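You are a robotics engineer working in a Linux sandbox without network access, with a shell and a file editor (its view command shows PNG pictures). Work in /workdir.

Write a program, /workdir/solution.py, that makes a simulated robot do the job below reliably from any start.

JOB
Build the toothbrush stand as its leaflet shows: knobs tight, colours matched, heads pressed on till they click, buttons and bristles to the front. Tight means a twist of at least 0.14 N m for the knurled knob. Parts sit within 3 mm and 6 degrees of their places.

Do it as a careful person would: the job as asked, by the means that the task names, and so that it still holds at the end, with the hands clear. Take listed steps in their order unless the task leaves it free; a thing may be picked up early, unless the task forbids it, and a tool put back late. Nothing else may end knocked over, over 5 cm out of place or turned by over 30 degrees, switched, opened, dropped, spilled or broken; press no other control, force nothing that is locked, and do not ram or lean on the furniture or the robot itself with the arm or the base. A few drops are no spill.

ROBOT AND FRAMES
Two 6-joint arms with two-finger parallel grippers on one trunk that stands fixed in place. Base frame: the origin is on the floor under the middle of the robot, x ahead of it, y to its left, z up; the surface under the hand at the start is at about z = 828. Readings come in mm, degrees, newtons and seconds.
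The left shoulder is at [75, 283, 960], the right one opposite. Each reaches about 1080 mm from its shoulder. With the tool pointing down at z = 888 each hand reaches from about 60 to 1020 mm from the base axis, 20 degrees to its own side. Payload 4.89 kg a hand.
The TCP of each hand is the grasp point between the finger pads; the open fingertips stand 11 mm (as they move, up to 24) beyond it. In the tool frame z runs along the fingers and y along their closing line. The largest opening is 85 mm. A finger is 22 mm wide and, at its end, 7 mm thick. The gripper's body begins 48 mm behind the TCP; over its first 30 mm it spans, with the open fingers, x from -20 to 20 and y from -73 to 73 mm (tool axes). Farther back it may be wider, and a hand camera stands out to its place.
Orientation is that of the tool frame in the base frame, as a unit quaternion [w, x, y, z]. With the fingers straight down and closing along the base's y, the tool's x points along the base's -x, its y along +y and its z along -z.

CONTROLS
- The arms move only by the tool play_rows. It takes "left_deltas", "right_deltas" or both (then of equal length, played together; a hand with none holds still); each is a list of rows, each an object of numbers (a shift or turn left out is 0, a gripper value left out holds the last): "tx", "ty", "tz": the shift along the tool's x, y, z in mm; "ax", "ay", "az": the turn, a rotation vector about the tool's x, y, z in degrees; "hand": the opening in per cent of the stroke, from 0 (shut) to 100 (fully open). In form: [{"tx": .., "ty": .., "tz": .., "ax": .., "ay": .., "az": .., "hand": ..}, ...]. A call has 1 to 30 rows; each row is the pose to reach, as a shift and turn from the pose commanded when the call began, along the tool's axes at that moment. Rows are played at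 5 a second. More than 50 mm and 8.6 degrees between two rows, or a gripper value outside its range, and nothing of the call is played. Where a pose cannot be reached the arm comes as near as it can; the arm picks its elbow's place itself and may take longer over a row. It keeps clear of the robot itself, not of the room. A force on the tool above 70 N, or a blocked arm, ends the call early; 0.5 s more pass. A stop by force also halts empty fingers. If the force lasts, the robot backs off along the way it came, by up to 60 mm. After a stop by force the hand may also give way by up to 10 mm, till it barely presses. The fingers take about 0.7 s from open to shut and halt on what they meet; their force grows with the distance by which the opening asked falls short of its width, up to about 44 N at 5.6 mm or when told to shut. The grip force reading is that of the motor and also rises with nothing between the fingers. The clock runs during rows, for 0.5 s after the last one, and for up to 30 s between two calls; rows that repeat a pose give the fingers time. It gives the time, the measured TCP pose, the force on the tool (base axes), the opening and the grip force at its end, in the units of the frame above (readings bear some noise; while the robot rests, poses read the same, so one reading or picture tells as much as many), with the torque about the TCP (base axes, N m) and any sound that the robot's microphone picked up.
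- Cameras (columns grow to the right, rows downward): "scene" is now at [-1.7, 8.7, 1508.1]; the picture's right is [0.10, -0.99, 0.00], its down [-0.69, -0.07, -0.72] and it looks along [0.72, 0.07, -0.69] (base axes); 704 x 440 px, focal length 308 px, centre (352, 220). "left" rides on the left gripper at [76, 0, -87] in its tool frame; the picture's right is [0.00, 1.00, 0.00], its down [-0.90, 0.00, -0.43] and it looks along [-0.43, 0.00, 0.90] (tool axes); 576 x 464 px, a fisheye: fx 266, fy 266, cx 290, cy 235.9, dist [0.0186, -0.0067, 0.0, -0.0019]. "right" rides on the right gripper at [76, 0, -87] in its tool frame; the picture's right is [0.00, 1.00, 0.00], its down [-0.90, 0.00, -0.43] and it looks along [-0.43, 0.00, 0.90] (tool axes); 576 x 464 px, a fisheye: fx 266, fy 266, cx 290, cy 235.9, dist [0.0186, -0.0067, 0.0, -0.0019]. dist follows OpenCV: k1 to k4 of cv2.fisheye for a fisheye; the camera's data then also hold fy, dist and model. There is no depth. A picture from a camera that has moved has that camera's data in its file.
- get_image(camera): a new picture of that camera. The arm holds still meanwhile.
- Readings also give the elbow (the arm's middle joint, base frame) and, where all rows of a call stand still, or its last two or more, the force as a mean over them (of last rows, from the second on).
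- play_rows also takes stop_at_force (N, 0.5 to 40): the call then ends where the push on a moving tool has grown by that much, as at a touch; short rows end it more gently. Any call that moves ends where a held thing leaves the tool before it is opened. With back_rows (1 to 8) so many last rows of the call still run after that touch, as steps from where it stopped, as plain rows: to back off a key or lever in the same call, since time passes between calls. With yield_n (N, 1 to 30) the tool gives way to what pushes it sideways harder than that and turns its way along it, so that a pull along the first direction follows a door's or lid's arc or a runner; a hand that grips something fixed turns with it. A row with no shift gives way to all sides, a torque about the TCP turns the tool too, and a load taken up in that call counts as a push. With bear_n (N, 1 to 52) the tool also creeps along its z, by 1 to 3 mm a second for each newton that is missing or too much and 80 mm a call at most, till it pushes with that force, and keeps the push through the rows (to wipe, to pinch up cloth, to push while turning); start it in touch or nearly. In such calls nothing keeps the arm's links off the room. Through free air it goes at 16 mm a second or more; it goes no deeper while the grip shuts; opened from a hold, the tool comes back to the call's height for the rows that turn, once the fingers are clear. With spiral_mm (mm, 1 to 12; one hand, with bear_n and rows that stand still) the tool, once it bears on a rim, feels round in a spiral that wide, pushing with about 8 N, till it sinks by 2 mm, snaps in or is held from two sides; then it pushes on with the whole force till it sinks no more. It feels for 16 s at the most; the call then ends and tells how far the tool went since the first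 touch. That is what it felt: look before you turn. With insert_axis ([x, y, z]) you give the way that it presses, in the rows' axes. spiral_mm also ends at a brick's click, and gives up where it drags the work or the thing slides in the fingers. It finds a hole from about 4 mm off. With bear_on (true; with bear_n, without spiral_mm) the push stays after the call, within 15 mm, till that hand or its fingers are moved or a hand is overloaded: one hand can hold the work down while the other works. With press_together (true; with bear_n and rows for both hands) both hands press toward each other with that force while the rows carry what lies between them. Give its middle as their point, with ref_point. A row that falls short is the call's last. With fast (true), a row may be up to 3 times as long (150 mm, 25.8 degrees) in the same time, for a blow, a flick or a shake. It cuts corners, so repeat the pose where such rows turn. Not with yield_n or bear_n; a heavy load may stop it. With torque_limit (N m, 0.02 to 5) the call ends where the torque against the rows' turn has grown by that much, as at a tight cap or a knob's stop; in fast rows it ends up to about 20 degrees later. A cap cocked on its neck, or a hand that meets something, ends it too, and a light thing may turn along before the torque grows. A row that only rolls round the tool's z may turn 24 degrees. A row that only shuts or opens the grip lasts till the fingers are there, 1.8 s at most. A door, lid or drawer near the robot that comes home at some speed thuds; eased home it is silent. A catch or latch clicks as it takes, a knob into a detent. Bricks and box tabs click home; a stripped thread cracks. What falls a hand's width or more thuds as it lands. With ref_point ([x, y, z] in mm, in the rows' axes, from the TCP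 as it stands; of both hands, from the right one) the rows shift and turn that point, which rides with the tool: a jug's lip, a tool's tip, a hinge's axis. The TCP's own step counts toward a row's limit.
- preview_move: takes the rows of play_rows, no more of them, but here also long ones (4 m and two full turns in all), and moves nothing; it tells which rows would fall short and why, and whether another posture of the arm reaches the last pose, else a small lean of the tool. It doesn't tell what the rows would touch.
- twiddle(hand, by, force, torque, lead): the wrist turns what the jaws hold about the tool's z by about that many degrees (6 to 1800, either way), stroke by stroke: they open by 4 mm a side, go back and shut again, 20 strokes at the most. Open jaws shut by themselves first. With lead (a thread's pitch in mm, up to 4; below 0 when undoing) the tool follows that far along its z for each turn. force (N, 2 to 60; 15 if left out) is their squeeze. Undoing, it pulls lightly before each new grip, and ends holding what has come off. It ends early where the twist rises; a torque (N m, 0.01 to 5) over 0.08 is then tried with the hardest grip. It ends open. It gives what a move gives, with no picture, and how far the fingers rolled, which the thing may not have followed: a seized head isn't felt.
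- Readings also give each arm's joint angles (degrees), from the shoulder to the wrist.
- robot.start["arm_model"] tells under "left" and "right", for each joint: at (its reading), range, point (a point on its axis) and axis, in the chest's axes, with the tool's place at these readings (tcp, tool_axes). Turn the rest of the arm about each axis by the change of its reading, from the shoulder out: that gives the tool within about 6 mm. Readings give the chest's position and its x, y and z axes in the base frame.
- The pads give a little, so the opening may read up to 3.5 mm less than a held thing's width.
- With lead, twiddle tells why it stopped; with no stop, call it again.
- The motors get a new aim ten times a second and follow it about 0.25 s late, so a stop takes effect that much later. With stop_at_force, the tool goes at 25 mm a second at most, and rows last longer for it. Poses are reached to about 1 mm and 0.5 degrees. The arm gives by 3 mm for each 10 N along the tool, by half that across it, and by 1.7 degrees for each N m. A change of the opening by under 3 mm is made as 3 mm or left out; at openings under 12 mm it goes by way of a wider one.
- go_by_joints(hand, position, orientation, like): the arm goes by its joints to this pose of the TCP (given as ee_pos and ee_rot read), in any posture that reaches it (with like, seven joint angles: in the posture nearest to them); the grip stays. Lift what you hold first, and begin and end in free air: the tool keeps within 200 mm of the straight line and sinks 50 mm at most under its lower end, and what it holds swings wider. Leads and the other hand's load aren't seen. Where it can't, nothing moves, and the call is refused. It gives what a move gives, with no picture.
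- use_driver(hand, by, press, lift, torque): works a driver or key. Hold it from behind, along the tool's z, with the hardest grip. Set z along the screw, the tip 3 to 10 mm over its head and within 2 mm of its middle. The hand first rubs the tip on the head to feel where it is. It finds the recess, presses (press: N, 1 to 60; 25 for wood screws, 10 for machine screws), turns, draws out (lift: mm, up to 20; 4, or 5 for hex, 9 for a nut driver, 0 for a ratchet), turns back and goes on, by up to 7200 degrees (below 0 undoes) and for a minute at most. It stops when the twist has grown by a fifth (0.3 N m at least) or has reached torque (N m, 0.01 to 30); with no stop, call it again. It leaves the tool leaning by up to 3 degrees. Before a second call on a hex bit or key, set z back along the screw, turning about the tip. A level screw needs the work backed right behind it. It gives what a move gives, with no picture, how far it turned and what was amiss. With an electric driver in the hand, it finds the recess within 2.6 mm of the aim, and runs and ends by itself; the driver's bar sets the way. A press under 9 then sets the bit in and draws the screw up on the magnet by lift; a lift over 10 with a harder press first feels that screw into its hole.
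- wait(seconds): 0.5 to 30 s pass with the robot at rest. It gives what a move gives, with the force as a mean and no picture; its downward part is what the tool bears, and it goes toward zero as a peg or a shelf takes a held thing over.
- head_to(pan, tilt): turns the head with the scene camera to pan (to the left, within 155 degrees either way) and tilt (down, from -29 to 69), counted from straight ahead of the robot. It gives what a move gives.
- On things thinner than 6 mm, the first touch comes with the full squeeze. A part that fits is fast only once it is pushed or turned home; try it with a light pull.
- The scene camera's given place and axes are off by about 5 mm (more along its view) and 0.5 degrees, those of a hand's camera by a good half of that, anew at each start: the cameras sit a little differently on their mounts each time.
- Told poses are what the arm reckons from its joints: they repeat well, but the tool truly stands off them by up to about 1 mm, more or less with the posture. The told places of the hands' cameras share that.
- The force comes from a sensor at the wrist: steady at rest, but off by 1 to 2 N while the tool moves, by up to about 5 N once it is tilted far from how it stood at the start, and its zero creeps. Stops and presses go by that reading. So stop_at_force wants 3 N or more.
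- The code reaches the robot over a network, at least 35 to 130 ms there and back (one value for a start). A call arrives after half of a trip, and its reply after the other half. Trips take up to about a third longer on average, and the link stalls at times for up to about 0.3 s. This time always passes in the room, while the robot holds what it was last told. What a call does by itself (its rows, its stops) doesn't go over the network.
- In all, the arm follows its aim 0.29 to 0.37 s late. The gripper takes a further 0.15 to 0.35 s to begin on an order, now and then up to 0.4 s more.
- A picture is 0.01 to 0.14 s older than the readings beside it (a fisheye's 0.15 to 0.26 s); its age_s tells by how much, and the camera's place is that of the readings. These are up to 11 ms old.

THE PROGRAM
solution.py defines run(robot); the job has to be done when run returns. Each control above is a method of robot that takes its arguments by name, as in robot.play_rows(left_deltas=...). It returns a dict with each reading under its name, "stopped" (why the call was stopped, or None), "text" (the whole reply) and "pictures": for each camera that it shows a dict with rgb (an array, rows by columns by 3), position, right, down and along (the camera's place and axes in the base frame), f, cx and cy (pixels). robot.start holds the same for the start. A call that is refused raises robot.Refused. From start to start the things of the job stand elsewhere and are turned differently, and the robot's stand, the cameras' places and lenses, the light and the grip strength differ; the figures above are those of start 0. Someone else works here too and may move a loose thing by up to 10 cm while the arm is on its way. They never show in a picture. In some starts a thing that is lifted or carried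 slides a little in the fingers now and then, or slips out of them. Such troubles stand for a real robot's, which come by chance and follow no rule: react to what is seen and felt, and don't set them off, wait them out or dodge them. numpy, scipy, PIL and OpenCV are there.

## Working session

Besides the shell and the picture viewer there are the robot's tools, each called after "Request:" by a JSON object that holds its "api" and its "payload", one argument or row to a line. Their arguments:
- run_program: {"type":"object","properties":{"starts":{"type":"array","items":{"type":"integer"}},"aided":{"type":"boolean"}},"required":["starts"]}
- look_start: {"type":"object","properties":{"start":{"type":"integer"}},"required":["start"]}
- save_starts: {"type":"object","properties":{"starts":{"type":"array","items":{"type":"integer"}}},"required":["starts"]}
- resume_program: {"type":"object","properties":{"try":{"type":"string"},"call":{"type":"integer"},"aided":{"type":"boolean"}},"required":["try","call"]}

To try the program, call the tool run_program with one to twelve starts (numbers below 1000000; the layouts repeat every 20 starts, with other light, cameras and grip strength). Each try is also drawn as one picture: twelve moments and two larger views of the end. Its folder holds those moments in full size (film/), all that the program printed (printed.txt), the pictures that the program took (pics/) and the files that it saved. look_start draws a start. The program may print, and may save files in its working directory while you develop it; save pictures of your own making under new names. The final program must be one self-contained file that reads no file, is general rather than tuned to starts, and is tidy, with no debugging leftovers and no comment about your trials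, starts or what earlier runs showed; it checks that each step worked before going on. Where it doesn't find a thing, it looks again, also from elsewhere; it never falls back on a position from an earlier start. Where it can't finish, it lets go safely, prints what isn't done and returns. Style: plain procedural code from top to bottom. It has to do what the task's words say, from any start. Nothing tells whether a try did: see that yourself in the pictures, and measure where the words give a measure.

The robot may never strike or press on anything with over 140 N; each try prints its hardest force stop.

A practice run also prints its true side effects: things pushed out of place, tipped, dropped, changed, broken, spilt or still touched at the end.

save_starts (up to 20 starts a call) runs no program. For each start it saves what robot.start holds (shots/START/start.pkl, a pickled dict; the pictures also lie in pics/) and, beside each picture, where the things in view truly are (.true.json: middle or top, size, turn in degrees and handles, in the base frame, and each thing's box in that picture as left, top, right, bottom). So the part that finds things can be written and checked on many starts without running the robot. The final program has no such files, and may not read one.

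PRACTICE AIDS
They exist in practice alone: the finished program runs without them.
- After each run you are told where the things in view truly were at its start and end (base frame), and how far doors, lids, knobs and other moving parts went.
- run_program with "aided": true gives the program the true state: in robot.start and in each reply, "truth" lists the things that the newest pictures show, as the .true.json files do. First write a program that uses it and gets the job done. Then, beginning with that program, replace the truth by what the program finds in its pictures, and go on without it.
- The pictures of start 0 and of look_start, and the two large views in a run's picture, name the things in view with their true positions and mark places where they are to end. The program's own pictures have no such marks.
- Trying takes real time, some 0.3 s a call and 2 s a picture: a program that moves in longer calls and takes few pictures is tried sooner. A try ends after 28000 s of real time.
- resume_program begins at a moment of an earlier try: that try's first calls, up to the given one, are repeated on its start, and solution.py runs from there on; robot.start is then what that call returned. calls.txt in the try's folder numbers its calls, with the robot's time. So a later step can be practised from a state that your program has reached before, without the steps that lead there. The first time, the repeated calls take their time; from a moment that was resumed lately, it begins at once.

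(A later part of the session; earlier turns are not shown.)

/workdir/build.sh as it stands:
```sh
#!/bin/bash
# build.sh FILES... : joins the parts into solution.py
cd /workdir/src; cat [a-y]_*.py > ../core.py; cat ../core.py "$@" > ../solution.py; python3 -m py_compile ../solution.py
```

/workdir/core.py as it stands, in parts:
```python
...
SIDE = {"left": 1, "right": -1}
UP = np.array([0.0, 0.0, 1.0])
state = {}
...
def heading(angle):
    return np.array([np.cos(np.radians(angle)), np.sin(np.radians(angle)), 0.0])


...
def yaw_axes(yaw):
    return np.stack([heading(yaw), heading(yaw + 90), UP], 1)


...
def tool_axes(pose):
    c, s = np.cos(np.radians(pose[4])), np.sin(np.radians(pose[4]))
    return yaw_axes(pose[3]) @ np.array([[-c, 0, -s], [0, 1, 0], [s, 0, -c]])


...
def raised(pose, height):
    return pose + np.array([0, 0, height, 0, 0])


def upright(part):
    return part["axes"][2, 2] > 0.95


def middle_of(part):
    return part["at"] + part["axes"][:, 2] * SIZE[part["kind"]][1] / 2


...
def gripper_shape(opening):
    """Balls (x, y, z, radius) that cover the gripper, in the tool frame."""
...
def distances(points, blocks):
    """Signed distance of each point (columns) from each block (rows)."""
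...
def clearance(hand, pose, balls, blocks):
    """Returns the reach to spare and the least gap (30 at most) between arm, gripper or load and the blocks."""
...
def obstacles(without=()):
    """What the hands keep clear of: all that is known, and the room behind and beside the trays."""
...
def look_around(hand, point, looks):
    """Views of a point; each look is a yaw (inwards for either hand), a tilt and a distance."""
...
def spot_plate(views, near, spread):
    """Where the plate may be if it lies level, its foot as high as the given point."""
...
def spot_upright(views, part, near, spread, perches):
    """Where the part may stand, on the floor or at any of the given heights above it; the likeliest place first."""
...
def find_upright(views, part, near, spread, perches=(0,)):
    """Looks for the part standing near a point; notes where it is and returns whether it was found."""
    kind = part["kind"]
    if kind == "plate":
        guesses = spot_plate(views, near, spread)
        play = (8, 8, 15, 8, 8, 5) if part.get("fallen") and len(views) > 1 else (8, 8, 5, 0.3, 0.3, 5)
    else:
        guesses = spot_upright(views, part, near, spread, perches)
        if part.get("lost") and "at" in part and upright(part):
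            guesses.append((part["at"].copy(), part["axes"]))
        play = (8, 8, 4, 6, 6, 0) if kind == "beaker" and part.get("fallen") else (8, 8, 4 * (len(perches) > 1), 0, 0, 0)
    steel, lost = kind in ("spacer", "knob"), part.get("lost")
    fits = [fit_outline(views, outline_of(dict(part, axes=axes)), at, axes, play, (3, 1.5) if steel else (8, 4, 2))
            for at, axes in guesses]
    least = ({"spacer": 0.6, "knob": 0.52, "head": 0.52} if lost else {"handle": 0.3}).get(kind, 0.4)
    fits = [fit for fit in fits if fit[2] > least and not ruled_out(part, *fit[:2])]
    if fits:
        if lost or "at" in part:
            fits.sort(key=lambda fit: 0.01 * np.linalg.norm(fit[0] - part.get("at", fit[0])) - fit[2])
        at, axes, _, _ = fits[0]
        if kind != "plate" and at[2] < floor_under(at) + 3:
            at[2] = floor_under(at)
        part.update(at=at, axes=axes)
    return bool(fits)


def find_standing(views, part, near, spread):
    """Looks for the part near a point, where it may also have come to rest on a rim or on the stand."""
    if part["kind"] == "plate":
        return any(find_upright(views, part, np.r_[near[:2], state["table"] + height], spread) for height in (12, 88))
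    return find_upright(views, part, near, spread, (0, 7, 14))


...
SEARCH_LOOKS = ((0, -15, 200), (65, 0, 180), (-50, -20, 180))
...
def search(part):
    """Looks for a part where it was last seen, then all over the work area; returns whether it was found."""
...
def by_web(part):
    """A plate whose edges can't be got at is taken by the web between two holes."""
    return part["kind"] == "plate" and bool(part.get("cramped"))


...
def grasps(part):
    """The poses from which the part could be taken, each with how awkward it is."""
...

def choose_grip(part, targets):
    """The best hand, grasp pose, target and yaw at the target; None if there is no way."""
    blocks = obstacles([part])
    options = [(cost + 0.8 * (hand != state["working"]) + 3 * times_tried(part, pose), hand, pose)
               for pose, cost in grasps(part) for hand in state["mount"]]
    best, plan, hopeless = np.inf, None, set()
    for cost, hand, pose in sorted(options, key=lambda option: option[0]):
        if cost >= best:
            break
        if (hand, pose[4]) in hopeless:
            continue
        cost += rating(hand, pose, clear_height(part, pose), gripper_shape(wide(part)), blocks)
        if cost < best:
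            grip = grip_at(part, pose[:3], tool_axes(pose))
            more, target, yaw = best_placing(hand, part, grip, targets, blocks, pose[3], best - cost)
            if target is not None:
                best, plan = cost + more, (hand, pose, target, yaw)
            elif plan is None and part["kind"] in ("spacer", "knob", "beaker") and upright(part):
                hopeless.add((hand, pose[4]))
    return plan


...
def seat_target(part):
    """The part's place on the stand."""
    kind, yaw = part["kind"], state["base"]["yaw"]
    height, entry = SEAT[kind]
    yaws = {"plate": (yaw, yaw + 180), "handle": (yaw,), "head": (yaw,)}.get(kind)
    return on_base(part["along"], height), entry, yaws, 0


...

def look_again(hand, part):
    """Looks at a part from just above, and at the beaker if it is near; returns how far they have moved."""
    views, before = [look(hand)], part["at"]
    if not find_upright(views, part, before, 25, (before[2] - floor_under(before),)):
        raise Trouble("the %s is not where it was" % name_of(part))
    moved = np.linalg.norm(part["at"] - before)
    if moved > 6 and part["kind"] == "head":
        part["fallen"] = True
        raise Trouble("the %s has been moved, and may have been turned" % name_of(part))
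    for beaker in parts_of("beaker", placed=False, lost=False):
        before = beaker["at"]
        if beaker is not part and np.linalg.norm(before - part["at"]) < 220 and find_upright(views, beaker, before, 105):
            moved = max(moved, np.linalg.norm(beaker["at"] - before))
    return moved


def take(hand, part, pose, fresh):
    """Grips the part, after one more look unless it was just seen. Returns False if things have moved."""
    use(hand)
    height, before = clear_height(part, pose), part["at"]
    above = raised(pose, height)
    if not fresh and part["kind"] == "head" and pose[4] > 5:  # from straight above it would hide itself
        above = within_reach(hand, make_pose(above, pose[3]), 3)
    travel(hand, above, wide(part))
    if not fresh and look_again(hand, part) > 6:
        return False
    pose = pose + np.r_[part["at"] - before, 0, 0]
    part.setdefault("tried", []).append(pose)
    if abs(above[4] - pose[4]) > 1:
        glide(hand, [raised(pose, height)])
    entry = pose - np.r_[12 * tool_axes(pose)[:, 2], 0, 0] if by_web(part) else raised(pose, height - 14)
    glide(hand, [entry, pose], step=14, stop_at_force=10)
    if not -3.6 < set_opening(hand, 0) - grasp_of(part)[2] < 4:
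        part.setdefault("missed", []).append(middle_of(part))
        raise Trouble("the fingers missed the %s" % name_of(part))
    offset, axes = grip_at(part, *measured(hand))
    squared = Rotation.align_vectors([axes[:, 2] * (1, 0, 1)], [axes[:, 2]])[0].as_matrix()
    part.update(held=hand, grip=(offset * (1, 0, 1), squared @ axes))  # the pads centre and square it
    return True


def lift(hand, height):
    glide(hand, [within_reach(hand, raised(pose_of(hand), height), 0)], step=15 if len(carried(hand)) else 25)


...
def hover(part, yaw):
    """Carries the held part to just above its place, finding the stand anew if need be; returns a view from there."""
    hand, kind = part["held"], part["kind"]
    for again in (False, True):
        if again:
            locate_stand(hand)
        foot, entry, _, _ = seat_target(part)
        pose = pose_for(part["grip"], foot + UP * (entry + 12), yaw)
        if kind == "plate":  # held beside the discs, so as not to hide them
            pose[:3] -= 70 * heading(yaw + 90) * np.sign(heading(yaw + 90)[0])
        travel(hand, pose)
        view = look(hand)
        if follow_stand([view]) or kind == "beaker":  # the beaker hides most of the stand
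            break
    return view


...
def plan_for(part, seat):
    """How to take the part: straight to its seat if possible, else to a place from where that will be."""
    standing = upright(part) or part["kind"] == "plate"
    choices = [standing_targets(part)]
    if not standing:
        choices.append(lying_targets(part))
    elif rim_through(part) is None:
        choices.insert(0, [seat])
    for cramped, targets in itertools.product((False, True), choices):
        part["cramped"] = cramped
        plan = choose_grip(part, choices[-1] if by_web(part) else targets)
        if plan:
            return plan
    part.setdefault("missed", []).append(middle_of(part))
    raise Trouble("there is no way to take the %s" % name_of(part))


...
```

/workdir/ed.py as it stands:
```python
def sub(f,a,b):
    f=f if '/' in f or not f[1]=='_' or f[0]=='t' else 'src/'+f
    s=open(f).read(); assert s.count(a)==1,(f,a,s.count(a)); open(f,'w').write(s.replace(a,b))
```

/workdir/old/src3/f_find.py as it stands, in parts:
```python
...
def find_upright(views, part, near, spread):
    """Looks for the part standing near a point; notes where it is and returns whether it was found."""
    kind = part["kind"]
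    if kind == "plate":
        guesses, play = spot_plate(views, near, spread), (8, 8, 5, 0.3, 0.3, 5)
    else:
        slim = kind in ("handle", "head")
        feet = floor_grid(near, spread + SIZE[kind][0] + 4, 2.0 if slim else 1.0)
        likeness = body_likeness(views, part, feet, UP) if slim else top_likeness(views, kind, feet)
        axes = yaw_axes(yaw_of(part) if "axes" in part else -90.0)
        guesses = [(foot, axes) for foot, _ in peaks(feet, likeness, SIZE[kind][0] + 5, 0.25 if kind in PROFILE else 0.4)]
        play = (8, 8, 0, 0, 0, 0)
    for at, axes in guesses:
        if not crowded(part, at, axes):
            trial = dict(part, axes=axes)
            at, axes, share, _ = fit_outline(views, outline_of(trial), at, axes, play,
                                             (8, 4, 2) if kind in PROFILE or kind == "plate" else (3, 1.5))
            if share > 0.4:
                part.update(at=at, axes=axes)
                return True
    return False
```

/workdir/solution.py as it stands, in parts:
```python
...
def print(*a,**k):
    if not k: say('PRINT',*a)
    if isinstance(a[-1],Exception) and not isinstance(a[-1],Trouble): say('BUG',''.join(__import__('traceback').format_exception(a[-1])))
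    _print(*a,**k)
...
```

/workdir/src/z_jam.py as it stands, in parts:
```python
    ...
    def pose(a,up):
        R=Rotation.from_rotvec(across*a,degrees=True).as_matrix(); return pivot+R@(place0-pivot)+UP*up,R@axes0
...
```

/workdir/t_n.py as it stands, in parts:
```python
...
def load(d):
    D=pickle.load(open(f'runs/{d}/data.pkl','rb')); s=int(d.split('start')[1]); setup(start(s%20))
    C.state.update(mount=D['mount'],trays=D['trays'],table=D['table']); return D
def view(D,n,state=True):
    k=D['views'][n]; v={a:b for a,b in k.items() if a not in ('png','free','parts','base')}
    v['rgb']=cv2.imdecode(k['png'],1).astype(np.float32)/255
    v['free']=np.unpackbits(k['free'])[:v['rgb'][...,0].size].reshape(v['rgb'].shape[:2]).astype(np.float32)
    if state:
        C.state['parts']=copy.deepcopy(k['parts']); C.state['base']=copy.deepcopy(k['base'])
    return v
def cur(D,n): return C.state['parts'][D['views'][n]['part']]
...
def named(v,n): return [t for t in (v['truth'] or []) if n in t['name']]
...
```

```bash
cd /workdir && cat > t_y.py <<'EOF'
from ed import sub
sub('i_handle.py','choose_grip(part, choices[-1] if by_web(part) else targets)','choose_grip(part, targets)')
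sub('i_handle.py','''        if kind == "plate":  # held beside the discs, so as not to hide them
            pose[:3] -= 70 * heading(yaw + 90) * np.sign(heading(yaw + 90)[0])
''','''        if by_web(part):  # the plate is held beside the discs, so as not to hide them
            pose[:3] += 20 * heading(yaw)
        elif kind == "plate":
            pose[:3] -= 70 * heading(yaw + 90) * np.sign(heading(yaw + 90)[0])
''')
sub('f_find.py','''        guesses = spot_upright(views, part, near, spread, perches)
        if part.get("lost") and "at" in part and upright(part):
            guesses.append((part["at"].copy(), part["axes"]))
        play = (8, 8, 4, 6, 6, 0) if kind == "beaker" and part.get("fallen") else (8, 8, 4 * (len(perches) > 1), 0, 0, 0)
    steel, lost = kind in ("spacer", "knob"), part.get("lost")
''','''        guesses = spot_upright(views, part, near, spread, perches)
        play = (8, 8, 4, 6, 6, 0) if kind == "beaker" and part.get("fallen") else (8, 8, 4 * (len(perches) > 1), 0, 0, 0)
    steel, lost = kind in ("spacer", "knob"), part.get("lost")
    if lost and "at" in part and (upright(part) or kind == "plate"):
        guesses.append((part["at"].copy(), part["axes"]))
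''')
sub('i_handle.py','''def look_again(hand, part):
    """Looks at a part from just above, and at the beaker if it is near; returns how far they have moved."""
''','''def look_for_beaker(hand, beaker):
    """Looks for the beaker from higher up, where the fingers do not hide it."""
    lift(hand, 80)
    beaker["lost"] = not find_upright(look_around(hand, beaker["at"], SEARCH_LOOKS[:2]), beaker, beaker["at"], 105)
    if beaker["lost"]:
        search(beaker)


def look_again(hand, part):
    """Looks at a part from just above, and at the beaker if it is near; returns whether the way down is as planned."""
''')
sub('i_handle.py','''        if beaker is not part and np.linalg.norm(before - part["at"]) < 220 and find_upright(views, beaker, before, 105):
            moved = max(moved, np.linalg.norm(beaker["at"] - before))
    return moved
''','''        if beaker is part or not upright(beaker) or np.linalg.norm(before - part["at"]) > 220:
            continue
        if not find_upright(views, beaker, before, 105) and not part.get("looked round"):
            part["looked round"] = True
            look_for_beaker(hand, beaker)
            return False
        moved = max(moved, np.linalg.norm(beaker["at"] - before))
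    return moved < 6
''')
sub('i_handle.py','''    if not fresh and look_again(hand, part) > 6:''','''    if not fresh and not look_again(hand, part):''')
sub('i_handle.py','''Returns False if things have moved."""''','''Returns False if it has to be planned anew."""''')
EOF
python3 t_y.py && ./build.sh dev.txt && cat > t_z.py <<'EOF'
from t_n import *
from core import *
for run,a,b in (('037_start7',32,35),('037_start7',46,49),('037_start6',43,46)):
    D=load(run); vs=[view(D,n) for n in range(a,b)]; state.update(edge=D['edge'],holders=D['holders'],working='left')
    ws=[view(D,n) for n in range(b,b+5)]; p=cur(D,b); print(run,p['at'],p['axes'][:,2],p.get('fallen'),p['lost'],[k['tag'] for k in D['views'][b-1:b+6]])
    print(find_standing(ws,p,middle_of(p),25),middle_of(p),np.degrees(np.arccos(p['axes'][2,2])),named(ws[-1],'plate')[0]['centre'],named(ws[-1],'plate')[0]['tilt'])
    try: print(plan_for(p,seat_target(p)),p['cramped'])
    except Trouble as e: print(e)
for run,n in (('037_start1',39),('037_start5',39),('037_start9',39),('037_start10',49)):
    D=load(run); v=view(D,n); state.update(edge=D['edge'],holders=D['holders'],working='left'); p=cur(D,n)
    k=D['views'][n-1]; t=[t for t in k['truth'] if 'plate' in t['name']][0]
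    p.update(at=np.array(t['centre'])-4*UP,axes=yaw_axes(t['yaw'])); print(plan_for(p,seat_target(p)),p['cramped'])
EOF
python3 t_z.py
```

```text
037_start7 [627.25302906 142.8876789  887.78349374] [-0.00357887 -0.28890338  0.95735157] True True ['look_around/search', 'look_around/examine', 'look_around/examine', 'look_around/examine', 'look_around/examine', 'look_around/examine', 'look_around/search']
True [628.38367792 141.72054803 890.7739786 ] 17.47867342716314 [628.0, 141.0, 890.0] 17
('left', array([627.95491371, 138.3404064 , 908.8929193 ,  79.75467867,
        -7.39721343]), (array([656.65883399,  64.75912727, 905.60578992]), 19.5, (np.float64(-94.25051753086939), np.float64(85.74948246913061)), 0), np.float64(85.74948246913061)) False
037_start7 [626.58686706 142.53377112 888.4890117 ] [ 0.00288901 -0.2790324   0.96027734] True True ['look_around/search', 'look_around/examine', 'look_around/examine', 'look_around/examine', 'look_around/examine', 'look_around/examine', 'look_around/search']
True [628.23431924 141.69340506 890.78767232] 17.501473392048087 [628.0, 141.0, 890.0] 17
('left', array([627.79796007, 138.30564612, 908.90511588,  79.74162953,
        -7.42491583]), (array([656.65883399,  64.75912727, 905.60578992]), 19.5, (np.float64(-94.25051753086939), np.float64(85.74948246913061)), 0), np.float64(85.74948246913061)) False
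037_start6 [630.0991455  119.41057686 853.79385295] [-0.58030405  0.13809316  0.80260668] True True ['look_around/search', 'look_around/examine', 'look_around/examine', 'look_around/examine', 'look_around/examine', 'look_around/examine', 'look_around/search']
True [629.65387882 119.33392829 856.38904896] 50.39208072331212 [630.0, 119.0, 856.0] 50
('left', array([613.38327295, 126.23907463, 865.745107  , -22.55782111,
       -50.19805025]), (array([699.77879256,   7.84421848, 905.56176027]), 19.5, (np.float64(61.33071832260243), np.float64(241.33071832260242)), 0), np.float64(-28.669281677397578)) True
('left', array([628.        ,  69.        , 855.38956407,  -5.        ,
        -0.        ]), (array([703.0218293 ,  59.38125948, 905.92370301]), 19.5, (np.float64(-98.03272573962069), np.float64(81.96727426037931)), 0), np.float64(-8.032725739620673)) True
('left', array([691.,  92., 855., -10.,  -0.]), (array([757.78065608,  46.26226581, 905.33102068]), 19.5, (np.float64(80.37962913066033), np.float64(260.3796291306603)), 0), np.float64(-9.620370869339695)) True
('left', array([603.,  75., 855.,   1.,  -0.]), (array([678.1425374 ,  68.92924688, 904.83243615]), 19.5, (np.float64(-90.81282659617882), np.float64(89.18717340382118)), 0), np.float64(-0.8128265961788088)) True
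('left', array([775., 126., 855.,   0.,  -0.]), (array([696.59253486, 123.07936122, 905.33852658]), 19.5, (np.float64(-90.36267858822858), np.float64(89.63732141177142)), 0), np.float64(-0.3626785882285617)) True
```

```bash
cd /workdir && for s in 3 7; do python3 t_mock.py $s 0.15 2>&1 | tail -1; grep -c BUG /tmp/mock/out.txt; done; rm -f out.txt; python3 -W ignore mkdrop3.py '1:plate1@0.95' '5:plate1@0.9' '7:plate1@0.75' '9:plate1@0.95' '6:plate1@0.7' '10:plate1@0.55' '4:plate1@0.85' '8:plate1@0.7'
```

```text
Not done: blue head, pink head
0
The stand is built.
0
```

Request:
{"api": "run_program", "payload": {
  "starts": [1,5,7,9,6,10,4,8],
  "aided": true
}}

```text
start 1: the program ran to its end; ended at 232 s after 117 calls; force stops 0; side effects: none; picture: runs/038_start1/film.png
truly, at the start (base frame, mm): toothbrush stand base middle [698.0, 24.0, 876.0], turned -98.0 degrees; spacer tube middle [699.0, 336.0, 859.0], turned -21.0 degrees; spacer tube middle [712.0, 416.0, 859.0], turned -11.0 degrees; bamboo rack plate middle [789.0, 356.0, 850.0], turned -87.0 degrees; rinsing beaker middle [684.0, 265.0, 874.0], turned 55.0 degrees; blue brush handle middle [755.0, -346.0, 907.0], turned -91.0 degrees; pink brush handle middle [756.0, -222.0, 907.0], turned -91.0 degrees; green brush handle middle [754.0, -408.0, 907.0], turned -91.0 degrees; orange brush handle middle [756.0, -284.0, 907.0], turned -91.0 degrees; knurled knob middle [674.0, 394.0, 841.0], turned 22.0 degrees; knurled knob middle [722.0, 382.0, 841.0], turned -87.0 degrees; blue brush head middle [659.0, -282.0, 866.0], turned -91.0 degrees; pink brush head middle [657.0, -406.0, 866.0], turned -91.0 degrees; green brush head middle [659.0, -220.0, 866.0], turned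 -91.0 degrees; orange brush head middle [658.0, -344.0, 866.0], turned -91.0 degrees; stand parts tray middle [724.0, 352.0, 837.0], turned -87.0 degrees
truly, at the end (base frame, mm): toothbrush stand base middle [698.0, 24.0, 876.0], turned -98.0 degrees; spacer tube middle [689.0, -45.0, 877.0], turned -35.0 degrees; spacer tube middle [719.0, 164.0, 877.0], turned -10.0 degrees; bamboo rack plate middle [704.0, 59.0, 909.0], turned -98.0 degrees; rinsing beaker middle [684.0, 265.0, 874.0], turned 55.0 degrees; blue brush handle middle [755.0, -346.0, 907.0], turned -91.0 degrees; pink brush handle middle [756.0, -222.0, 907.0], turned -91.0 degrees; green brush handle middle [754.0, -408.0, 907.0], turned -91.0 degrees; orange brush handle middle [756.0, -284.0, 907.0], turned -91.0 degrees; knurled knob middle [674.0, 394.0, 841.0], turned 22.0 degrees; knurled knob middle [722.0, 382.0, 841.0], turned -87.0 degrees; blue brush head middle [659.0, -282.0, 866.0], turned -91.0 degrees; pink brush head middle [657.0, -406.0, 866.0], turned -91.0 degrees; green brush head middle [659.0, -220.0, 866.0], turned -91.0 degrees; orange brush head middle [658.0, -344.0, 866.0], turned -91.0 degrees
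Mishap: dev drop
Not done: knob, knob, blue handle, pink handle, green handle, orange handle, blue head, pink head, green head, orange head, beaker

start 5: the program ran to its end; ended at 243 s after 130 calls; force stops 0; side effects: none; picture: runs/038_start5/film.png
truly, at the start (base frame, mm): toothbrush stand base middle [764.0, 83.0, 876.0], turned 80.0 degrees; spacer tube middle [689.0, 491.0, 859.0], turned -87.0 degrees; spacer tube middle [758.0, 470.0, 859.0], turned 120.0 degrees; bamboo rack plate middle [813.0, 408.0, 850.0], turned -87.0 degrees; rinsing beaker middle [694.0, 362.0, 874.0], turned 88.0 degrees; blue brush handle middle [814.0, -271.0, 907.0], turned -90.0 degrees; pink brush handle middle [814.0, -147.0, 907.0], turned -90.0 degrees; green brush handle middle [814.0, -333.0, 907.0], turned -90.0 degrees; orange brush handle middle [814.0, -209.0, 907.0], turned -90.0 degrees; knurled knob middle [692.0, 431.0, 841.0], turned -87.0 degrees; knurled knob middle [739.0, 429.0, 841.0], turned -105.0 degrees; blue brush head middle [717.0, -209.0, 866.0], turned -90.0 degrees; pink brush head middle [717.0, -333.0, 866.0], turned -90.0 degrees; green brush head middle [717.0, -147.0, 866.0], turned -90.0 degrees; orange brush head middle [717.0, -271.0, 866.0], turned -90.0 degrees; stand parts tray middle [748.0, 404.0, 837.0], turned -87.0 degrees
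truly, at the end (base frame, mm): toothbrush stand base middle [764.0, 83.0, 876.0], turned 80.0 degrees; spacer tube middle [740.0, -58.0, 877.0], turned -104.0 degrees; spacer tube middle [776.0, 152.0, 877.0], turned 120.0 degrees; bamboo rack plate middle [758.0, 47.0, 909.0], turned -100.0 degrees; rinsing beaker middle [694.0, 362.0, 874.0], turned 88.0 degrees; blue brush handle middle [814.0, -271.0, 907.0], turned -90.0 degrees; pink brush handle middle [814.0, -147.0, 907.0], turned -90.0 degrees; green brush handle middle [814.0, -333.0, 907.0], turned -90.0 degrees; orange brush handle middle [814.0, -209.0, 907.0], turned -90.0 degrees; knurled knob middle [692.0, 431.0, 841.0], turned -87.0 degrees; knurled knob middle [739.0, 429.0, 841.0], turned -105.0 degrees; blue brush head middle [717.0, -209.0, 866.0], turned -90.0 degrees; pink brush head middle [717.0, -333.0, 866.0], turned -90.0 degrees; green brush head middle [717.0, -147.0, 866.0], turned -90.0 degrees; orange brush head middle [717.0, -271.0, 866.0], turned -90.0 degrees
Mishap: dev drop
Not done: knob, knob, blue handle, pink handle, green handle, orange handle, blue head, pink head, green head, orange head, beaker

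start 7: the program ran to its end; ended at 343 s after 169 calls; force stops 0; side effects: none; picture: runs/038_start7/film.png
truly, at the start (base frame, mm): toothbrush stand base middle [654.0, 28.0, 876.0], turned -95.0 degrees; spacer tube middle [655.0, 314.0, 859.0], turned 103.0 degrees; spacer tube middle [612.0, 459.0, 859.0], turned 119.0 degrees; bamboo rack plate middle [728.0, 347.0, 850.0], turned -93.0 degrees; rinsing beaker middle [600.0, 257.0, 874.0], turned 23.0 degrees; blue brush handle middle [726.0, -324.0, 907.0], turned -89.0 degrees; pink brush handle middle [724.0, -200.0, 907.0], turned -89.0 degrees; green brush handle middle [727.0, -386.0, 907.0], turned -89.0 degrees; orange brush handle middle [725.0, -262.0, 907.0], turned -89.0 degrees; knurled knob middle [619.0, 391.0, 841.0], turned -164.0 degrees; knurled knob middle [669.0, 399.0, 841.0], turned 5.0 degrees; blue brush head middle [628.0, -263.0, 866.0], turned -89.0 degrees; pink brush head middle [630.0, -387.0, 866.0], turned -89.0 degrees; green brush head middle [627.0, -201.0, 866.0], turned -89.0 degrees; orange brush head middle [629.0, -325.0, 866.0], turned -89.0 degrees; stand parts tray middle [663.0, 350.0, 837.0], turned -93.0 degrees
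truly, at the end (base frame, mm): toothbrush stand base middle [654.0, 28.0, 876.0], turned -95.0 degrees; spacer tube middle [666.0, 169.0, 878.0], turned 111.0 degrees; spacer tube middle [649.0, -42.0, 877.0], turned 160.0 degrees; bamboo rack plate middle [629.0, 141.0, 890.0], turned -100.0 degrees; rinsing beaker middle [600.0, 257.0, 874.0], turned 23.0 degrees; blue brush handle middle [726.0, -324.0, 907.0], turned -89.0 degrees; pink brush handle middle [724.0, -200.0, 907.0], turned -89.0 degrees; green brush handle middle [727.0, -386.0, 907.0], turned -89.0 degrees; orange brush handle middle [725.0, -262.0, 907.0], turned -89.0 degrees; knurled knob middle [619.0, 391.0, 841.0], turned -164.0 degrees; knurled knob middle [669.0, 399.0, 841.0], turned 5.0 degrees; blue brush head middle [628.0, -263.0, 866.0], turned -89.0 degrees; pink brush head middle [630.0, -387.0, 866.0], turned -89.0 degrees; green brush head middle [627.0, -201.0, 866.0], turned -89.0 degrees; orange brush head middle [629.0, -325.0, 866.0], turned -89.0 degrees; stand parts tray middle [663.0, 350.0, 837.0], turned -93.0 degrees
truly, parts that move: ultraviolet box lid turns from 0 (shut) to 100 (open) degrees: -0 at the start, -0 to -0 on the way, -0 at the end; ultraviolet box start button slides from 0 (shut) to 3 (open) mm: -0 at the start, -0 to -0 on the way, -0 at the end
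Mishap: dev drop
Not done: plate, knob, knob, blue handle, pink handle, green handle, orange handle, blue head, pink head, green head, orange head, beaker

start 9: the program ran to its end; ended at 226 s after 117 calls; force stops 0; side effects: none; picture: runs/038_start9/film.png
truly, at the start (base frame, mm): toothbrush stand base middle [678.0, 32.0, 876.0], turned -91.0 degrees; spacer tube middle [674.0, 419.0, 859.0], turned 31.0 degrees; spacer tube middle [626.0, 422.0, 859.0], turned -143.0 degrees; bamboo rack plate middle [779.0, 350.0, 850.0], turned -90.0 degrees; rinsing beaker middle [666.0, 314.0, 874.0], turned -9.0 degrees; blue brush handle middle [743.0, -330.0, 907.0], turned -89.0 degrees; pink brush handle middle [740.0, -206.0, 907.0], turned -89.0 degrees; green brush handle middle [745.0, -392.0, 907.0], turned -89.0 degrees; orange brush handle middle [741.0, -268.0, 907.0], turned -89.0 degrees; knurled knob middle [659.0, 380.0, 841.0], turned -90.0 degrees; knurled knob middle [714.0, 380.0, 841.0], turned -90.0 degrees; blue brush head middle [645.0, -270.0, 866.0], turned -89.0 degrees; pink brush head middle [648.0, -394.0, 866.0], turned -89.0 degrees; green brush head middle [643.0, -208.0, 866.0], turned -89.0 degrees; orange brush head middle [646.0, -332.0, 866.0], turned -89.0 degrees; stand parts tray middle [714.0, 350.0, 837.0], turned -90.0 degrees
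truly, at the end (base frame, mm): toothbrush stand base middle [678.0, 32.0, 876.0], turned -91.0 degrees; spacer tube middle [680.0, 174.0, 877.0], turned 33.0 degrees; spacer tube middle [677.0, -38.0, 877.0], turned -140.0 degrees; bamboo rack plate middle [679.0, 67.0, 909.0], turned -91.0 degrees; rinsing beaker middle [666.0, 314.0, 874.0], turned -9.0 degrees; blue brush handle middle [743.0, -330.0, 907.0], turned -89.0 degrees; pink brush handle middle [740.0, -206.0, 907.0], turned -89.0 degrees; green brush handle middle [745.0, -392.0, 907.0], turned -89.0 degrees; orange brush handle middle [741.0, -268.0, 907.0], turned -89.0 degrees; knurled knob middle [659.0, 380.0, 841.0], turned -90.0 degrees; knurled knob middle [714.0, 380.0, 841.0], turned -90.0 degrees; blue brush head middle [645.0, -270.0, 866.0], turned -89.0 degrees; pink brush head middle [648.0, -394.0, 866.0], turned -89.0 degrees; green brush head middle [643.0, -208.0, 866.0], turned -89.0 degrees; orange brush head middle [646.0, -332.0, 866.0], turned -89.0 degrees
Mishap: dev drop
Not done: knob, knob, blue handle, pink handle, green handle, orange handle, blue head, pink head, green head, orange head, beaker

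start 6: the program ran to its end; ended at 230 s after 117 calls; force stops 0; side effects: none; picture: runs/038_start6/film.png
truly, at the start (base frame, mm): toothbrush stand base middle [717.0, 39.0, 876.0], turned 61.0 degrees; spacer tube middle [644.0, 333.0, 859.0], turned 118.0 degrees; spacer tube middle [626.0, 415.0, 859.0], turned -129.0 degrees; bamboo rack plate middle [779.0, 350.0, 850.0], turned -90.0 degrees; rinsing beaker middle [646.0, 272.0, 874.0], turned -174.0 degrees; blue brush handle middle [774.0, -343.0, 907.0], turned -92.0 degrees; pink brush handle middle [778.0, -219.0, 907.0], turned -92.0 degrees; green brush handle middle [772.0, -405.0, 907.0], turned -92.0 degrees; orange brush handle middle [776.0, -281.0, 907.0], turned -92.0 degrees; knurled knob middle [659.0, 380.0, 841.0], turned -90.0 degrees; knurled knob middle [714.0, 380.0, 841.0], turned -90.0 degrees; blue brush head middle [679.0, -278.0, 866.0], turned -92.0 degrees; pink brush head middle [675.0, -402.0, 866.0], turned -92.0 degrees; green brush head middle [681.0, -216.0, 866.0], turned -92.0 degrees; orange brush head middle [677.0, -340.0, 866.0], turned -92.0 degrees; stand parts tray middle [714.0, 350.0, 837.0], turned -90.0 degrees
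truly, at the end (base frame, mm): toothbrush stand base middle [717.0, 39.0, 876.0], turned 61.0 degrees; spacer tube middle [750.0, 100.0, 877.0], turned 179.0 degrees; spacer tube middle [649.0, -86.0, 877.0], turned -133.0 degrees; bamboo rack plate middle [700.0, 7.0, 909.0], turned -119.0 degrees; rinsing beaker middle [646.0, 272.0, 874.0], turned -174.0 degrees; blue brush handle middle [774.0, -343.0, 907.0], turned -92.0 degrees; pink brush handle middle [778.0, -219.0, 907.0], turned -92.0 degrees; green brush handle middle [772.0, -405.0, 907.0], turned -92.0 degrees; orange brush handle middle [776.0, -281.0, 907.0], turned -92.0 degrees; knurled knob middle [659.0, 380.0, 841.0], turned -90.0 degrees; knurled knob middle [714.0, 380.0, 841.0], turned -90.0 degrees; blue brush head middle [679.0, -278.0, 866.0], turned -92.0 degrees; pink brush head middle [675.0, -402.0, 866.0], turned -92.0 degrees; green brush head middle [681.0, -216.0, 866.0], turned -92.0 degrees; orange brush head middle [677.0, -340.0, 866.0], turned -92.0 degrees
Mishap: dev drop
Not done: knob, knob, blue handle, pink handle, green handle, orange handle, blue head, pink head, green head, orange head, beaker

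start 10: the program ran to its end; ended at 294 s after 145 calls; force stops 0; side effects: none; picture: runs/038_start10/film.png
truly, at the start (base frame, mm): toothbrush stand base middle [697.0, 88.0, 876.0], turned -90.0 degrees; spacer tube middle [624.0, 465.0, 859.0], turned -120.0 degrees; spacer tube middle [716.0, 520.0, 859.0], turned 86.0 degrees; bamboo rack plate middle [775.0, 403.0, 850.0], turned -90.0 degrees; rinsing beaker middle [679.0, 312.0, 874.0], turned 40.0 degrees; blue brush handle middle [762.0, -291.0, 907.0], turned -95.0 degrees; pink brush handle middle [773.0, -167.0, 907.0], turned -95.0 degrees; green brush handle middle [757.0, -353.0, 907.0], turned -95.0 degrees; orange brush handle middle [768.0, -229.0, 907.0], turned -95.0 degrees; knurled knob middle [655.0, 432.0, 841.0], turned -90.0 degrees; knurled knob middle [710.0, 433.0, 841.0], turned -90.0 degrees; blue brush head middle [671.0, -221.0, 866.0], turned -95.0 degrees; pink brush head middle [661.0, -345.0, 866.0], turned -95.0 degrees; green brush head middle [676.0, -159.0, 866.0], turned -95.0 degrees; orange brush head middle [666.0, -283.0, 866.0], turned -95.0 degrees; stand parts tray middle [710.0, 403.0, 837.0], turned -90.0 degrees
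truly, at the end (base frame, mm): toothbrush stand base middle [697.0, 88.0, 876.0], turned -90.0 degrees; spacer tube middle [698.0, 230.0, 877.0], turned -123.0 degrees; spacer tube middle [697.0, 18.0, 877.0], turned 28.0 degrees; bamboo rack plate middle [698.0, 124.0, 909.0], turned -90.0 degrees; rinsing beaker middle [679.0, 312.0, 874.0], turned 40.0 degrees; blue brush handle middle [762.0, -291.0, 907.0], turned -95.0 degrees; pink brush handle middle [773.0, -167.0, 907.0], turned -95.0 degrees; green brush handle middle [757.0, -353.0, 907.0], turned -95.0 degrees; orange brush handle middle [768.0, -229.0, 907.0], turned -95.0 degrees; knurled knob middle [655.0, 432.0, 841.0], turned -90.0 degrees; knurled knob middle [710.0, 433.0, 841.0], turned -90.0 degrees; blue brush head middle [671.0, -221.0, 866.0], turned -95.0 degrees; pink brush head middle [661.0, -345.0, 866.0], turned -95.0 degrees; green brush head middle [676.0, -159.0, 866.0], turned -95.0 degrees; orange brush head middle [666.0, -283.0, 866.0], turned -95.0 degrees
Mishap: the spacer is not where it was
Mishap: dev drop
Not done: knob, knob, blue handle, pink handle, green handle, orange handle, blue head, pink head, green head, orange head, beaker

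start 4: the program ran to its end; ended at 269 s after 137 calls; force stops 0; side effects: none; picture: runs/038_start4/film.png
truly, at the start (base frame, mm): toothbrush stand base middle [840.0, -65.0, 876.0], turned -97.0 degrees; spacer tube middle [723.0, 373.0, 859.0], turned 148.0 degrees; spacer tube middle [784.0, 355.0, 859.0], turned -117.0 degrees; bamboo rack plate middle [873.0, 252.0, 850.0], turned -92.0 degrees; rinsing beaker middle [781.0, 157.0, 874.0], turned -8.0 degrees; blue brush handle middle [871.0, -433.0, 907.0], turned -88.0 degrees; pink brush handle middle [868.0, -309.0, 907.0], turned -88.0 degrees; green brush handle middle [873.0, -495.0, 907.0], turned -88.0 degrees; orange brush handle middle [869.0, -371.0, 907.0], turned -88.0 degrees; knurled knob middle [760.0, 266.0, 841.0], turned -27.0 degrees; knurled knob middle [806.0, 270.0, 841.0], turned 80.0 degrees; blue brush head middle [773.0, -374.0, 866.0], turned -88.0 degrees; pink brush head middle [776.0, -498.0, 866.0], turned -88.0 degrees; green brush head middle [771.0, -312.0, 866.0], turned -88.0 degrees; orange brush head middle [774.0, -436.0, 866.0], turned -88.0 degrees; stand parts tray middle [808.0, 254.0, 837.0], turned -92.0 degrees
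truly, at the end (base frame, mm): toothbrush stand base middle [840.0, -65.0, 876.0], turned -97.0 degrees; spacer tube middle [831.0, -135.0, 877.0], turned 150.0 degrees; spacer tube middle [857.0, 75.0, 877.0], turned -117.0 degrees; bamboo rack plate middle [844.0, -30.0, 909.0], turned -97.0 degrees; rinsing beaker middle [781.0, 157.0, 874.0], turned -8.0 degrees; blue brush handle middle [871.0, -433.0, 907.0], turned -88.0 degrees; pink brush handle middle [868.0, -309.0, 907.0], turned -88.0 degrees; green brush handle middle [873.0, -495.0, 907.0], turned -88.0 degrees; orange brush handle middle [869.0, -371.0, 907.0], turned -88.0 degrees; knurled knob middle [760.0, 266.0, 841.0], turned -27.0 degrees; knurled knob middle [806.0, 270.0, 841.0], turned 80.0 degrees; blue brush head middle [773.0, -374.0, 866.0], turned -88.0 degrees; pink brush head middle [776.0, -498.0, 866.0], turned -88.0 degrees; green brush head middle [771.0, -312.0, 866.0], turned -88.0 degrees; orange brush head middle [774.0, -436.0, 866.0], turned -88.0 degrees
Mishap: dev drop
Not done: knob, knob, blue handle, pink handle, green handle, orange handle, blue head, pink head, green head, orange head, beaker

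start 8: the program ran to its end; ended at 484 s after 254 calls; force stops 0; side effects: none; picture: runs/038_start8/film.png
truly, at the start (base frame, mm): toothbrush stand base middle [658.0, -12.0, 876.0], turned -87.0 degrees; spacer tube middle [593.0, 428.0, 859.0], turned 13.0 degrees; spacer tube middle [586.0, 298.0, 859.0], turned 62.0 degrees; bamboo rack plate middle [730.0, 320.0, 850.0], turned -85.0 degrees; rinsing beaker middle [633.0, 233.0, 874.0], turned -14.0 degrees; blue brush handle middle [702.0, -382.0, 907.0], turned -96.0 degrees; pink brush handle middle [716.0, -259.0, 907.0], turned -96.0 degrees; green brush handle middle [696.0, -444.0, 907.0], turned -96.0 degrees; orange brush handle middle [709.0, -321.0, 907.0], turned -96.0 degrees; knurled knob middle [608.0, 340.0, 841.0], turned -85.0 degrees; knurled knob middle [663.0, 345.0, 841.0], turned -85.0 degrees; blue brush head middle [612.0, -310.0, 866.0], turned -96.0 degrees; pink brush head middle [599.0, -433.0, 866.0], turned -96.0 degrees; green brush head middle [619.0, -248.0, 866.0], turned -96.0 degrees; orange brush head middle [606.0, -372.0, 866.0], turned -96.0 degrees; toothbrush tray middle [656.0, -346.0, 841.0], turned -96.0 degrees
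truly, at the end (base frame, mm): toothbrush stand base middle [658.0, -12.0, 876.0], turned -87.0 degrees; spacer tube middle [652.0, 130.0, 877.0], turned 61.0 degrees; spacer tube middle [662.0, -82.0, 877.0], turned 63.0 degrees; bamboo rack plate middle [714.0, 24.0, 848.0], turned -91.0 degrees; rinsing beaker middle [633.0, 233.0, 874.0], turned -14.0 degrees; blue brush handle middle [702.0, -382.0, 907.0], turned -96.0 degrees; pink brush handle middle [716.0, -259.0, 907.0], turned -96.0 degrees; green brush handle middle [696.0, -444.0, 907.0], turned -96.0 degrees; orange brush handle middle [709.0, -321.0, 907.0], turned -96.0 degrees; knurled knob middle [608.0, 340.0, 841.0], turned -85.0 degrees; knurled knob middle [663.0, 345.0, 841.0], turned -85.0 degrees; blue brush head middle [612.0, -310.0, 866.0], turned -96.0 degrees; pink brush head middle [599.0, -433.0, 866.0], turned -96.0 degrees; green brush head middle [619.0, -248.0, 866.0], turned -96.0 degrees; orange brush head middle [606.0, -372.0, 866.0], turned -96.0 degrees; toothbrush tray middle [656.0, -346.0, 841.0], turned -96.0 degrees
truly, parts that move: ultraviolet box lid turns from 0 (shut) to 100 (open) degrees: -0 at the start, -0 to -0 on the way, -0 at the end; ultraviolet box start button slides from 0 (shut) to 3 (open) mm: -0 at the start, -0 to -0 on the way, -0 at the end
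Mishap: dev drop
Mishap: there is no way to take the plate
Mishap: there is no way to take the plate
Not done: plate, knob, knob, blue handle, pink handle, green handle, orange handle, blue head, pink head, green head, orange head, beaker
```

```bash
cd /workdir; for s in 7 8; do echo "== $s"; sed -n '/DROPPED/,$p' runs/038_start$s/out.txt | cut -c1-200 | head -16; done; for s in 1 5 9 10; do echo "== $s"; sed -n '/examined/,$p' runs/038_start$s/out.txt | tail -11 | head -9| cut -c1-170 ; done; echo; sed -n '/INSTALL/,/DROPPED/p' runs/038_start6/out.txt | cut -c1-170 | head -8
```

```text
== 7
 184.5 DROPPED plate [603.3, 104.9, 969.1, 86.1, -0.1] F=[0.6, 0.6, 0.5] op=0.0 [([629.0, 141.0, 890.0], -100.0, 17)]
 184.5   ! travel dev drop 
 184.5 PRINT Mishap: dev drop
 184.5 RECOVER [603.3, 104.9, 969.1, 86.1, -0.1] F=[0.6, 0.6, 0.5] op=0.0
 202.3  find plate False 0.0  0.07(38) v36
 202.3  find plate False 0.0  0.09(38) v36
 202.3  lying plate False 0.0    v36
 213.7  find plate False 0.0  0.06(34) v39
 213.7  find plate False 0.0  0.13(56) v39
 213.7  lying plate False 0.0    v39
 225.0  find plate False 0.0  0.08(39) v42
 225.0  find plate False 0.0  0.05(24) v42
 225.0  lying plate False 0.0    v42
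 236.5  find plate False 0.0  0.07(36) v45
 236.5  find plate False 0.0  0.10(44) v45
 236.5  lying plate False 0.0    v45
== 8
 200.6 DROPPED plate [683.9, 21.0, 973.3, -87.0, -0.1] F=[-0.1, -0.2, -0.6] op=0.0 [([714.0, 24.0, 848.0], -91.0, 30)]
 200.6   ! travel dev drop 
 200.6 PRINT Mishap: dev drop
 200.6 RECOVER [683.9, 21.0, 973.3, -87.0, -0.1] F=[-0.1, -0.2, -0.6] op=0.0
 209.8  stand True [656.0, 23.9, 850.2] -87.28 1.00(192) 1.00(192)
 216.1  inspect plate False False [28.1, -3.2, 45.1] err [-29.9, -3.3, 106.2] yaw 4.1 lean 0.4/30 z -5.7 0.08(43) v42
 226.5  find plate False 0.0  0.19(105) v45
 226.5  find plate False 0.0  0.07(25) v45
 226.5  lying plate False 0.0    v45
 241.6  find plate True [710.5, 25.2, 844.8] err [-1.5, 1.3, 0.2] yaw -0.0 lean 30.4/30 0.84(475) v48
 261.8  find plate True [710.6, 24.7, 845.0] err [-1.4, 0.8, 0.4] yaw -0.1 lean 30.5/30 0.78(713) 0.78(713) v53
 261.8  examined True err [-1.4, 0.8, 0.4] yaw -0.1 lean 30.5/30 [0.51, 0.02, 0.86]
 261.8  plan None
 261.8  plan None
 261.8  plan None
 261.8  plan None
== 1
 202.7  plan ('left', [629.0, 75.0, 864.0, -8.0, -29.0], -8, [703.0, 59.0, 906.0], 0)
 212.6  took True [628.7, 75.6, 864.3, -8.2, -29.2] F=[0.9, -0.4, 2.8] op=16.3
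 219.0  stand True [703.5, 59.2, 850.9] -98.25 1.00(192)
 219.0  grip [-0.1, -0.1, 26.9] err [-0.3, 0.1, 1.7] yaw -0.3 lean 0.4/0 0.68(104) v39
 221.5  poise miss [0.2, -0.4, 0.1] [703.5, 59.7, 955.2, -8.1, 0.6] F=[0.6, -0.8, -0.2] op=16.3
 222.8  down 3 N left 0.5 [703.5, 59.6, 946.8, -8.1, 0.6] F=[0.0, -0.6, 0.3] op=16.3
 222.8  grip [-0.0, -0.4, 27.2] err [-0.8, -0.7, 0.6] yaw -0.2 lean 0.2/0 0.72(111) v40
 224.8  down 4 N left 3.0 [703.5, 59.4, 933.1, -8.1, 0.6] F=[-0.2, -0.1, 1.2] op=16.3
 227.9  inspect plate True True [-0.3, 0.1, 0.0] err [-0.7, 0.3, 0.9] yaw -0.2 lean 0.3/0 z -0.1 0.88(160) v41
== 5
 212.6  plan ('left', [687.0, 83.0, 855.0, -10.0, -0.0], -10, [758.0, 46.0, 905.0], 0)
 222.4  took True [686.4, 83.1, 855.8, -9.8, 0.3] F=[-0.1, -0.5, 0.4] op=16.4
 229.0  stand True [757.8, 46.5, 850.3] 80.35 1.00(192)
 229.0  grip [-0.1, -0.2, 27.4] err [-0.2, -0.7, -0.1] yaw 0.3 lean 0.2/0 0.72(111) v40
 232.6  poise miss [-0.2, -0.3, -0.0] [757.9, 47.1, 955.2, -9.8, 0.0] F=[0.3, -0.7, 0.0] op=16.4
 233.9  down 3 N left 0.4 [757.4, 47.0, 946.6, -9.8, 0.0] F=[-0.1, -0.2, 0.0] op=16.4
 233.9  grip [0.1, -0.5, 27.3] err [-0.8, -0.5, 0.3] yaw 0.3 lean 0.3/0 0.71(110) v41
 235.9  down 4 N left 3.0 [757.1, 47.3, 932.6, -9.8, -0.0] F=[0.6, -0.7, 0.8] op=16.4
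 238.9  inspect plate True True [-0.5, 0.3, 0.0] err [-0.8, -0.2, 0.3] yaw -179.7 lean 0.2/0 z -0.7 0.83(151) v42
== 9
 197.5  plan ('left', [606.0, 74.0, 869.0, -13.0, -19.0], -1, [678.0, 69.0, 905.0], 0)
 207.3  took True [605.3, 73.1, 868.7, -12.5, -19.1] F=[0.4, -0.1, 0.4] op=16.7
 214.1  stand True [677.8, 68.3, 849.9] -90.72 1.00(192)
 214.1  grip [0.1, 0.8, 27.0] err [-0.6, 0.7, 0.1] yaw -0.2 lean 3.5/4 0.74(116) v39
 216.4  poise miss [-0.6, -0.5, 0.0] [678.5, 67.8, 954.4, -0.5, 0.2] F=[-0.2, -0.5, -0.1] op=16.7
 217.7  down 3 N left -0.0 [678.5, 67.9, 945.4, -0.5, 0.2] F=[-0.2, 0.0, -0.5] op=16.7
 217.7  grip [0.1, 0.1, 27.0] err [-0.7, -0.0, 0.4] yaw 0.5 lean 4.1/4 0.71(112) v40
 219.6  down 4 N left 2.7 [678.4, 67.6, 931.6, -0.5, 0.1] F=[-0.3, 0.7, 0.7] op=16.3
 222.4  inspect plate True True [0.4, -0.9, 0.0] err [-0.8, 0.4, -0.1] yaw 0.5 lean 0.4/0 z -0.7 0.89(162) v41
== 10
 259.6  plan ('left', [784.0, 343.0, 868.0, -88.0, 4.0], -90, [697.0, 123.0, 905.0], 0)
 271.6  took True [783.2, 343.1, 868.6, -88.1, 3.6] F=[0.0, -0.2, 0.9] op=47.9
 281.3  stand True [697.2, 123.6, 850.1] -90.13 0.97(139)
 281.3  grip [-1.5, 0.4, 23.0] err [-0.7, -1.2, 0.0] yaw -0.1 lean 0.3/0 0.58(93) v50
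 283.9  poise miss [-0.1, 0.1, -0.6] [696.9, 120.8, 951.1, -90.1, 10.4] F=[-0.3, -0.2, 0.2] op=47.9
 285.2  down 3 N left 0.4 [697.2, 120.8, 941.9, -90.1, 10.4] F=[0.0, -0.6, -0.1] op=47.9
 285.2  grip [-1.6, 0.3, 23.6] err [-0.5, -0.5, -0.6] yaw -0.1 lean 0.0/0 0.92(148) v51
 287.0  down 4 N left 2.5 [697.4, 120.1, 928.2, -90.1, 10.2] F=[0.1, -0.5, 1.7] op=47.9
 289.9  inspect plate True True [0.4, -0.7, 0.0] err [-0.4, -1.1, 0.1] yaw -0.1 lean 0.2/0 z 0.1 0.86(162) v52

  82.3 INSTALL spacer 106.0 cpu 7
  82.3  plan ('left', [644.0, 333.0, 879.0, -90.0, 0.0], -30, [751.0, 101.0, 850.0], 0)
  87.4  find spacer True [644.3, 333.0, 831.9] err [0.3, 0.0, 0.4] yaw 152.0 lean 0.0/0 0.96(46) v24
  87.4  find beaker True [646.3, 270.7, 831.9] err [0.3, -1.3, 0.4] yaw 84.0 lean 0.0/0 0.69(37) v24
  92.5  took True [643.5, 333.3, 878.2, -90.4, -0.1] F=[0.1, -0.2, 0.1] op=16.0
 101.6  stand True [699.9, 7.7, 850.4] 61.47 1.00(192)
 101.6  grip [-0.2, 0.7, 45.8] err [-0.0, 0.6, 0.8] yaw 151.3 lean 0.3/0 0.66(27) 0.63(26) 0.37(15) 0.22(9) 0.19(8) 0.78(32) v25
 103.0  poise miss [-0.4, 0.2, 0.1] [750.2, 100.0, 973.6, -29.7, -0.2] F=[0.2, -0.3, 0.1] op=16.0
```

```bash
cd /workdir && cat > t_y.py <<'EOF'
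from ed import sub
sub('f_find.py','''        guesses = spot_plate(views, near, spread)
        play = (8, 8, 15, 8, 8, 5) if part.get("fallen") and len(views) > 1 else (8, 8, 5, 0.3, 0.3, 5)
''','''        guesses, play = spot_plate(views, near, spread), (8, 8, 5, 0.3, 0.3, 5)
        if part.get("fallen") and len(views) > 1:  # it may lean either way
            leans = Rotation.from_euler("xy", ((0, 0), (-32, 0), (32, 0), (0, -15), (0, 15)), degrees=True).as_matrix()
            guesses, play = [(at, axes @ lean) for at, axes in guesses for lean in leans], (8, 8, 15, 8, 8, 5)
''')
sub('f_find.py','for height in (12, 88))','for height in (12, 50, 88))')
EOF
python3 t_y.py && ./build.sh dev.txt && cat > t_z.py <<'EOF'
from t_n import *
from core import *
import glob,time
for run in ['032_start154','032_start201','032_start209']+[d[5:] for d in sorted(glob.glob('runs/03[78]_*'))]:
    D=load(run); state.update(edge=D['edge'],holders=D['holders'],working='left'); V=D['views']; n=0; out=[]
    while n<len(V)-2:
        if all(V[n+i]['tag']=='look_around/search' for i in range(3)) and V[n]['parts'][V[n]['part']]['kind']=='plate' and len(out)<5:
            vs=[view(D,n+i) for i in range(3)]; p=cur(D,n); p.pop('at',None); t=named(vs[0],'plate') or named(vs[1],'plate')
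            pt=vs[0]['place']+vs[0]['axes'][2]*0 if 0 else None
            if t:
                t=t[0]; t0=time.time(); ok=find_standing(vs,p,np.array(t['centre'])+(30,-30,0),150)
                out.append(f"{np.linalg.norm(middle_of(p)-t['centre']):.0f}mm {np.degrees(np.arccos(p['axes'][2,2])):.0f}/{t['tilt']}" if ok else 'no'); out[-1]+=f' {time.time()-t0:.1f}s'
            n+=3
        else: n+=1
    print(run,out)
D=load('038_start8'); v=view(D,54); state.update(edge=D['edge'],holders=D['holders'],working='left'); p=cur(D,54)
ws=[view(D,n) for n in range(49,54)]; p=cur(D,53); find_standing(ws,p,middle_of(p),25); p['cramped']=True
B=obstacles([p]); print(state['edge'])
for pose,c in grasps(p):
    print(pose.round(1),round(c,1),[np.round(clearance(h,pose,gripper_shape(38),B),1) for h in SIDE],[[np.round(clearance(h,raised(pose,z),gripper_shape(38),B),1).tolist() for z in (12,40)] for h in SIDE])
    bl=gripper_shape(38); cs=pose[:3]+bl[:,:3]@tool_axes(pose).T; d=distances(cs,B)-bl[:,3]; i,j=np.unravel_index(d.argmin(),d.shape); print('  ',B[i,:3].round(),B[i,12:15],bl[j].round())
EOF
python3 t_z.py
```

```text
Traceback (most recent call last):
  File "/workdir/t_z.py", line 5, in <module>
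    D=load(run); state.update(edge=D['edge'],holders=D['holders'],working='left'); V=D['views']; n=0; out=[]
                                   ~^^^^^^^^
KeyError: 'edge'
```

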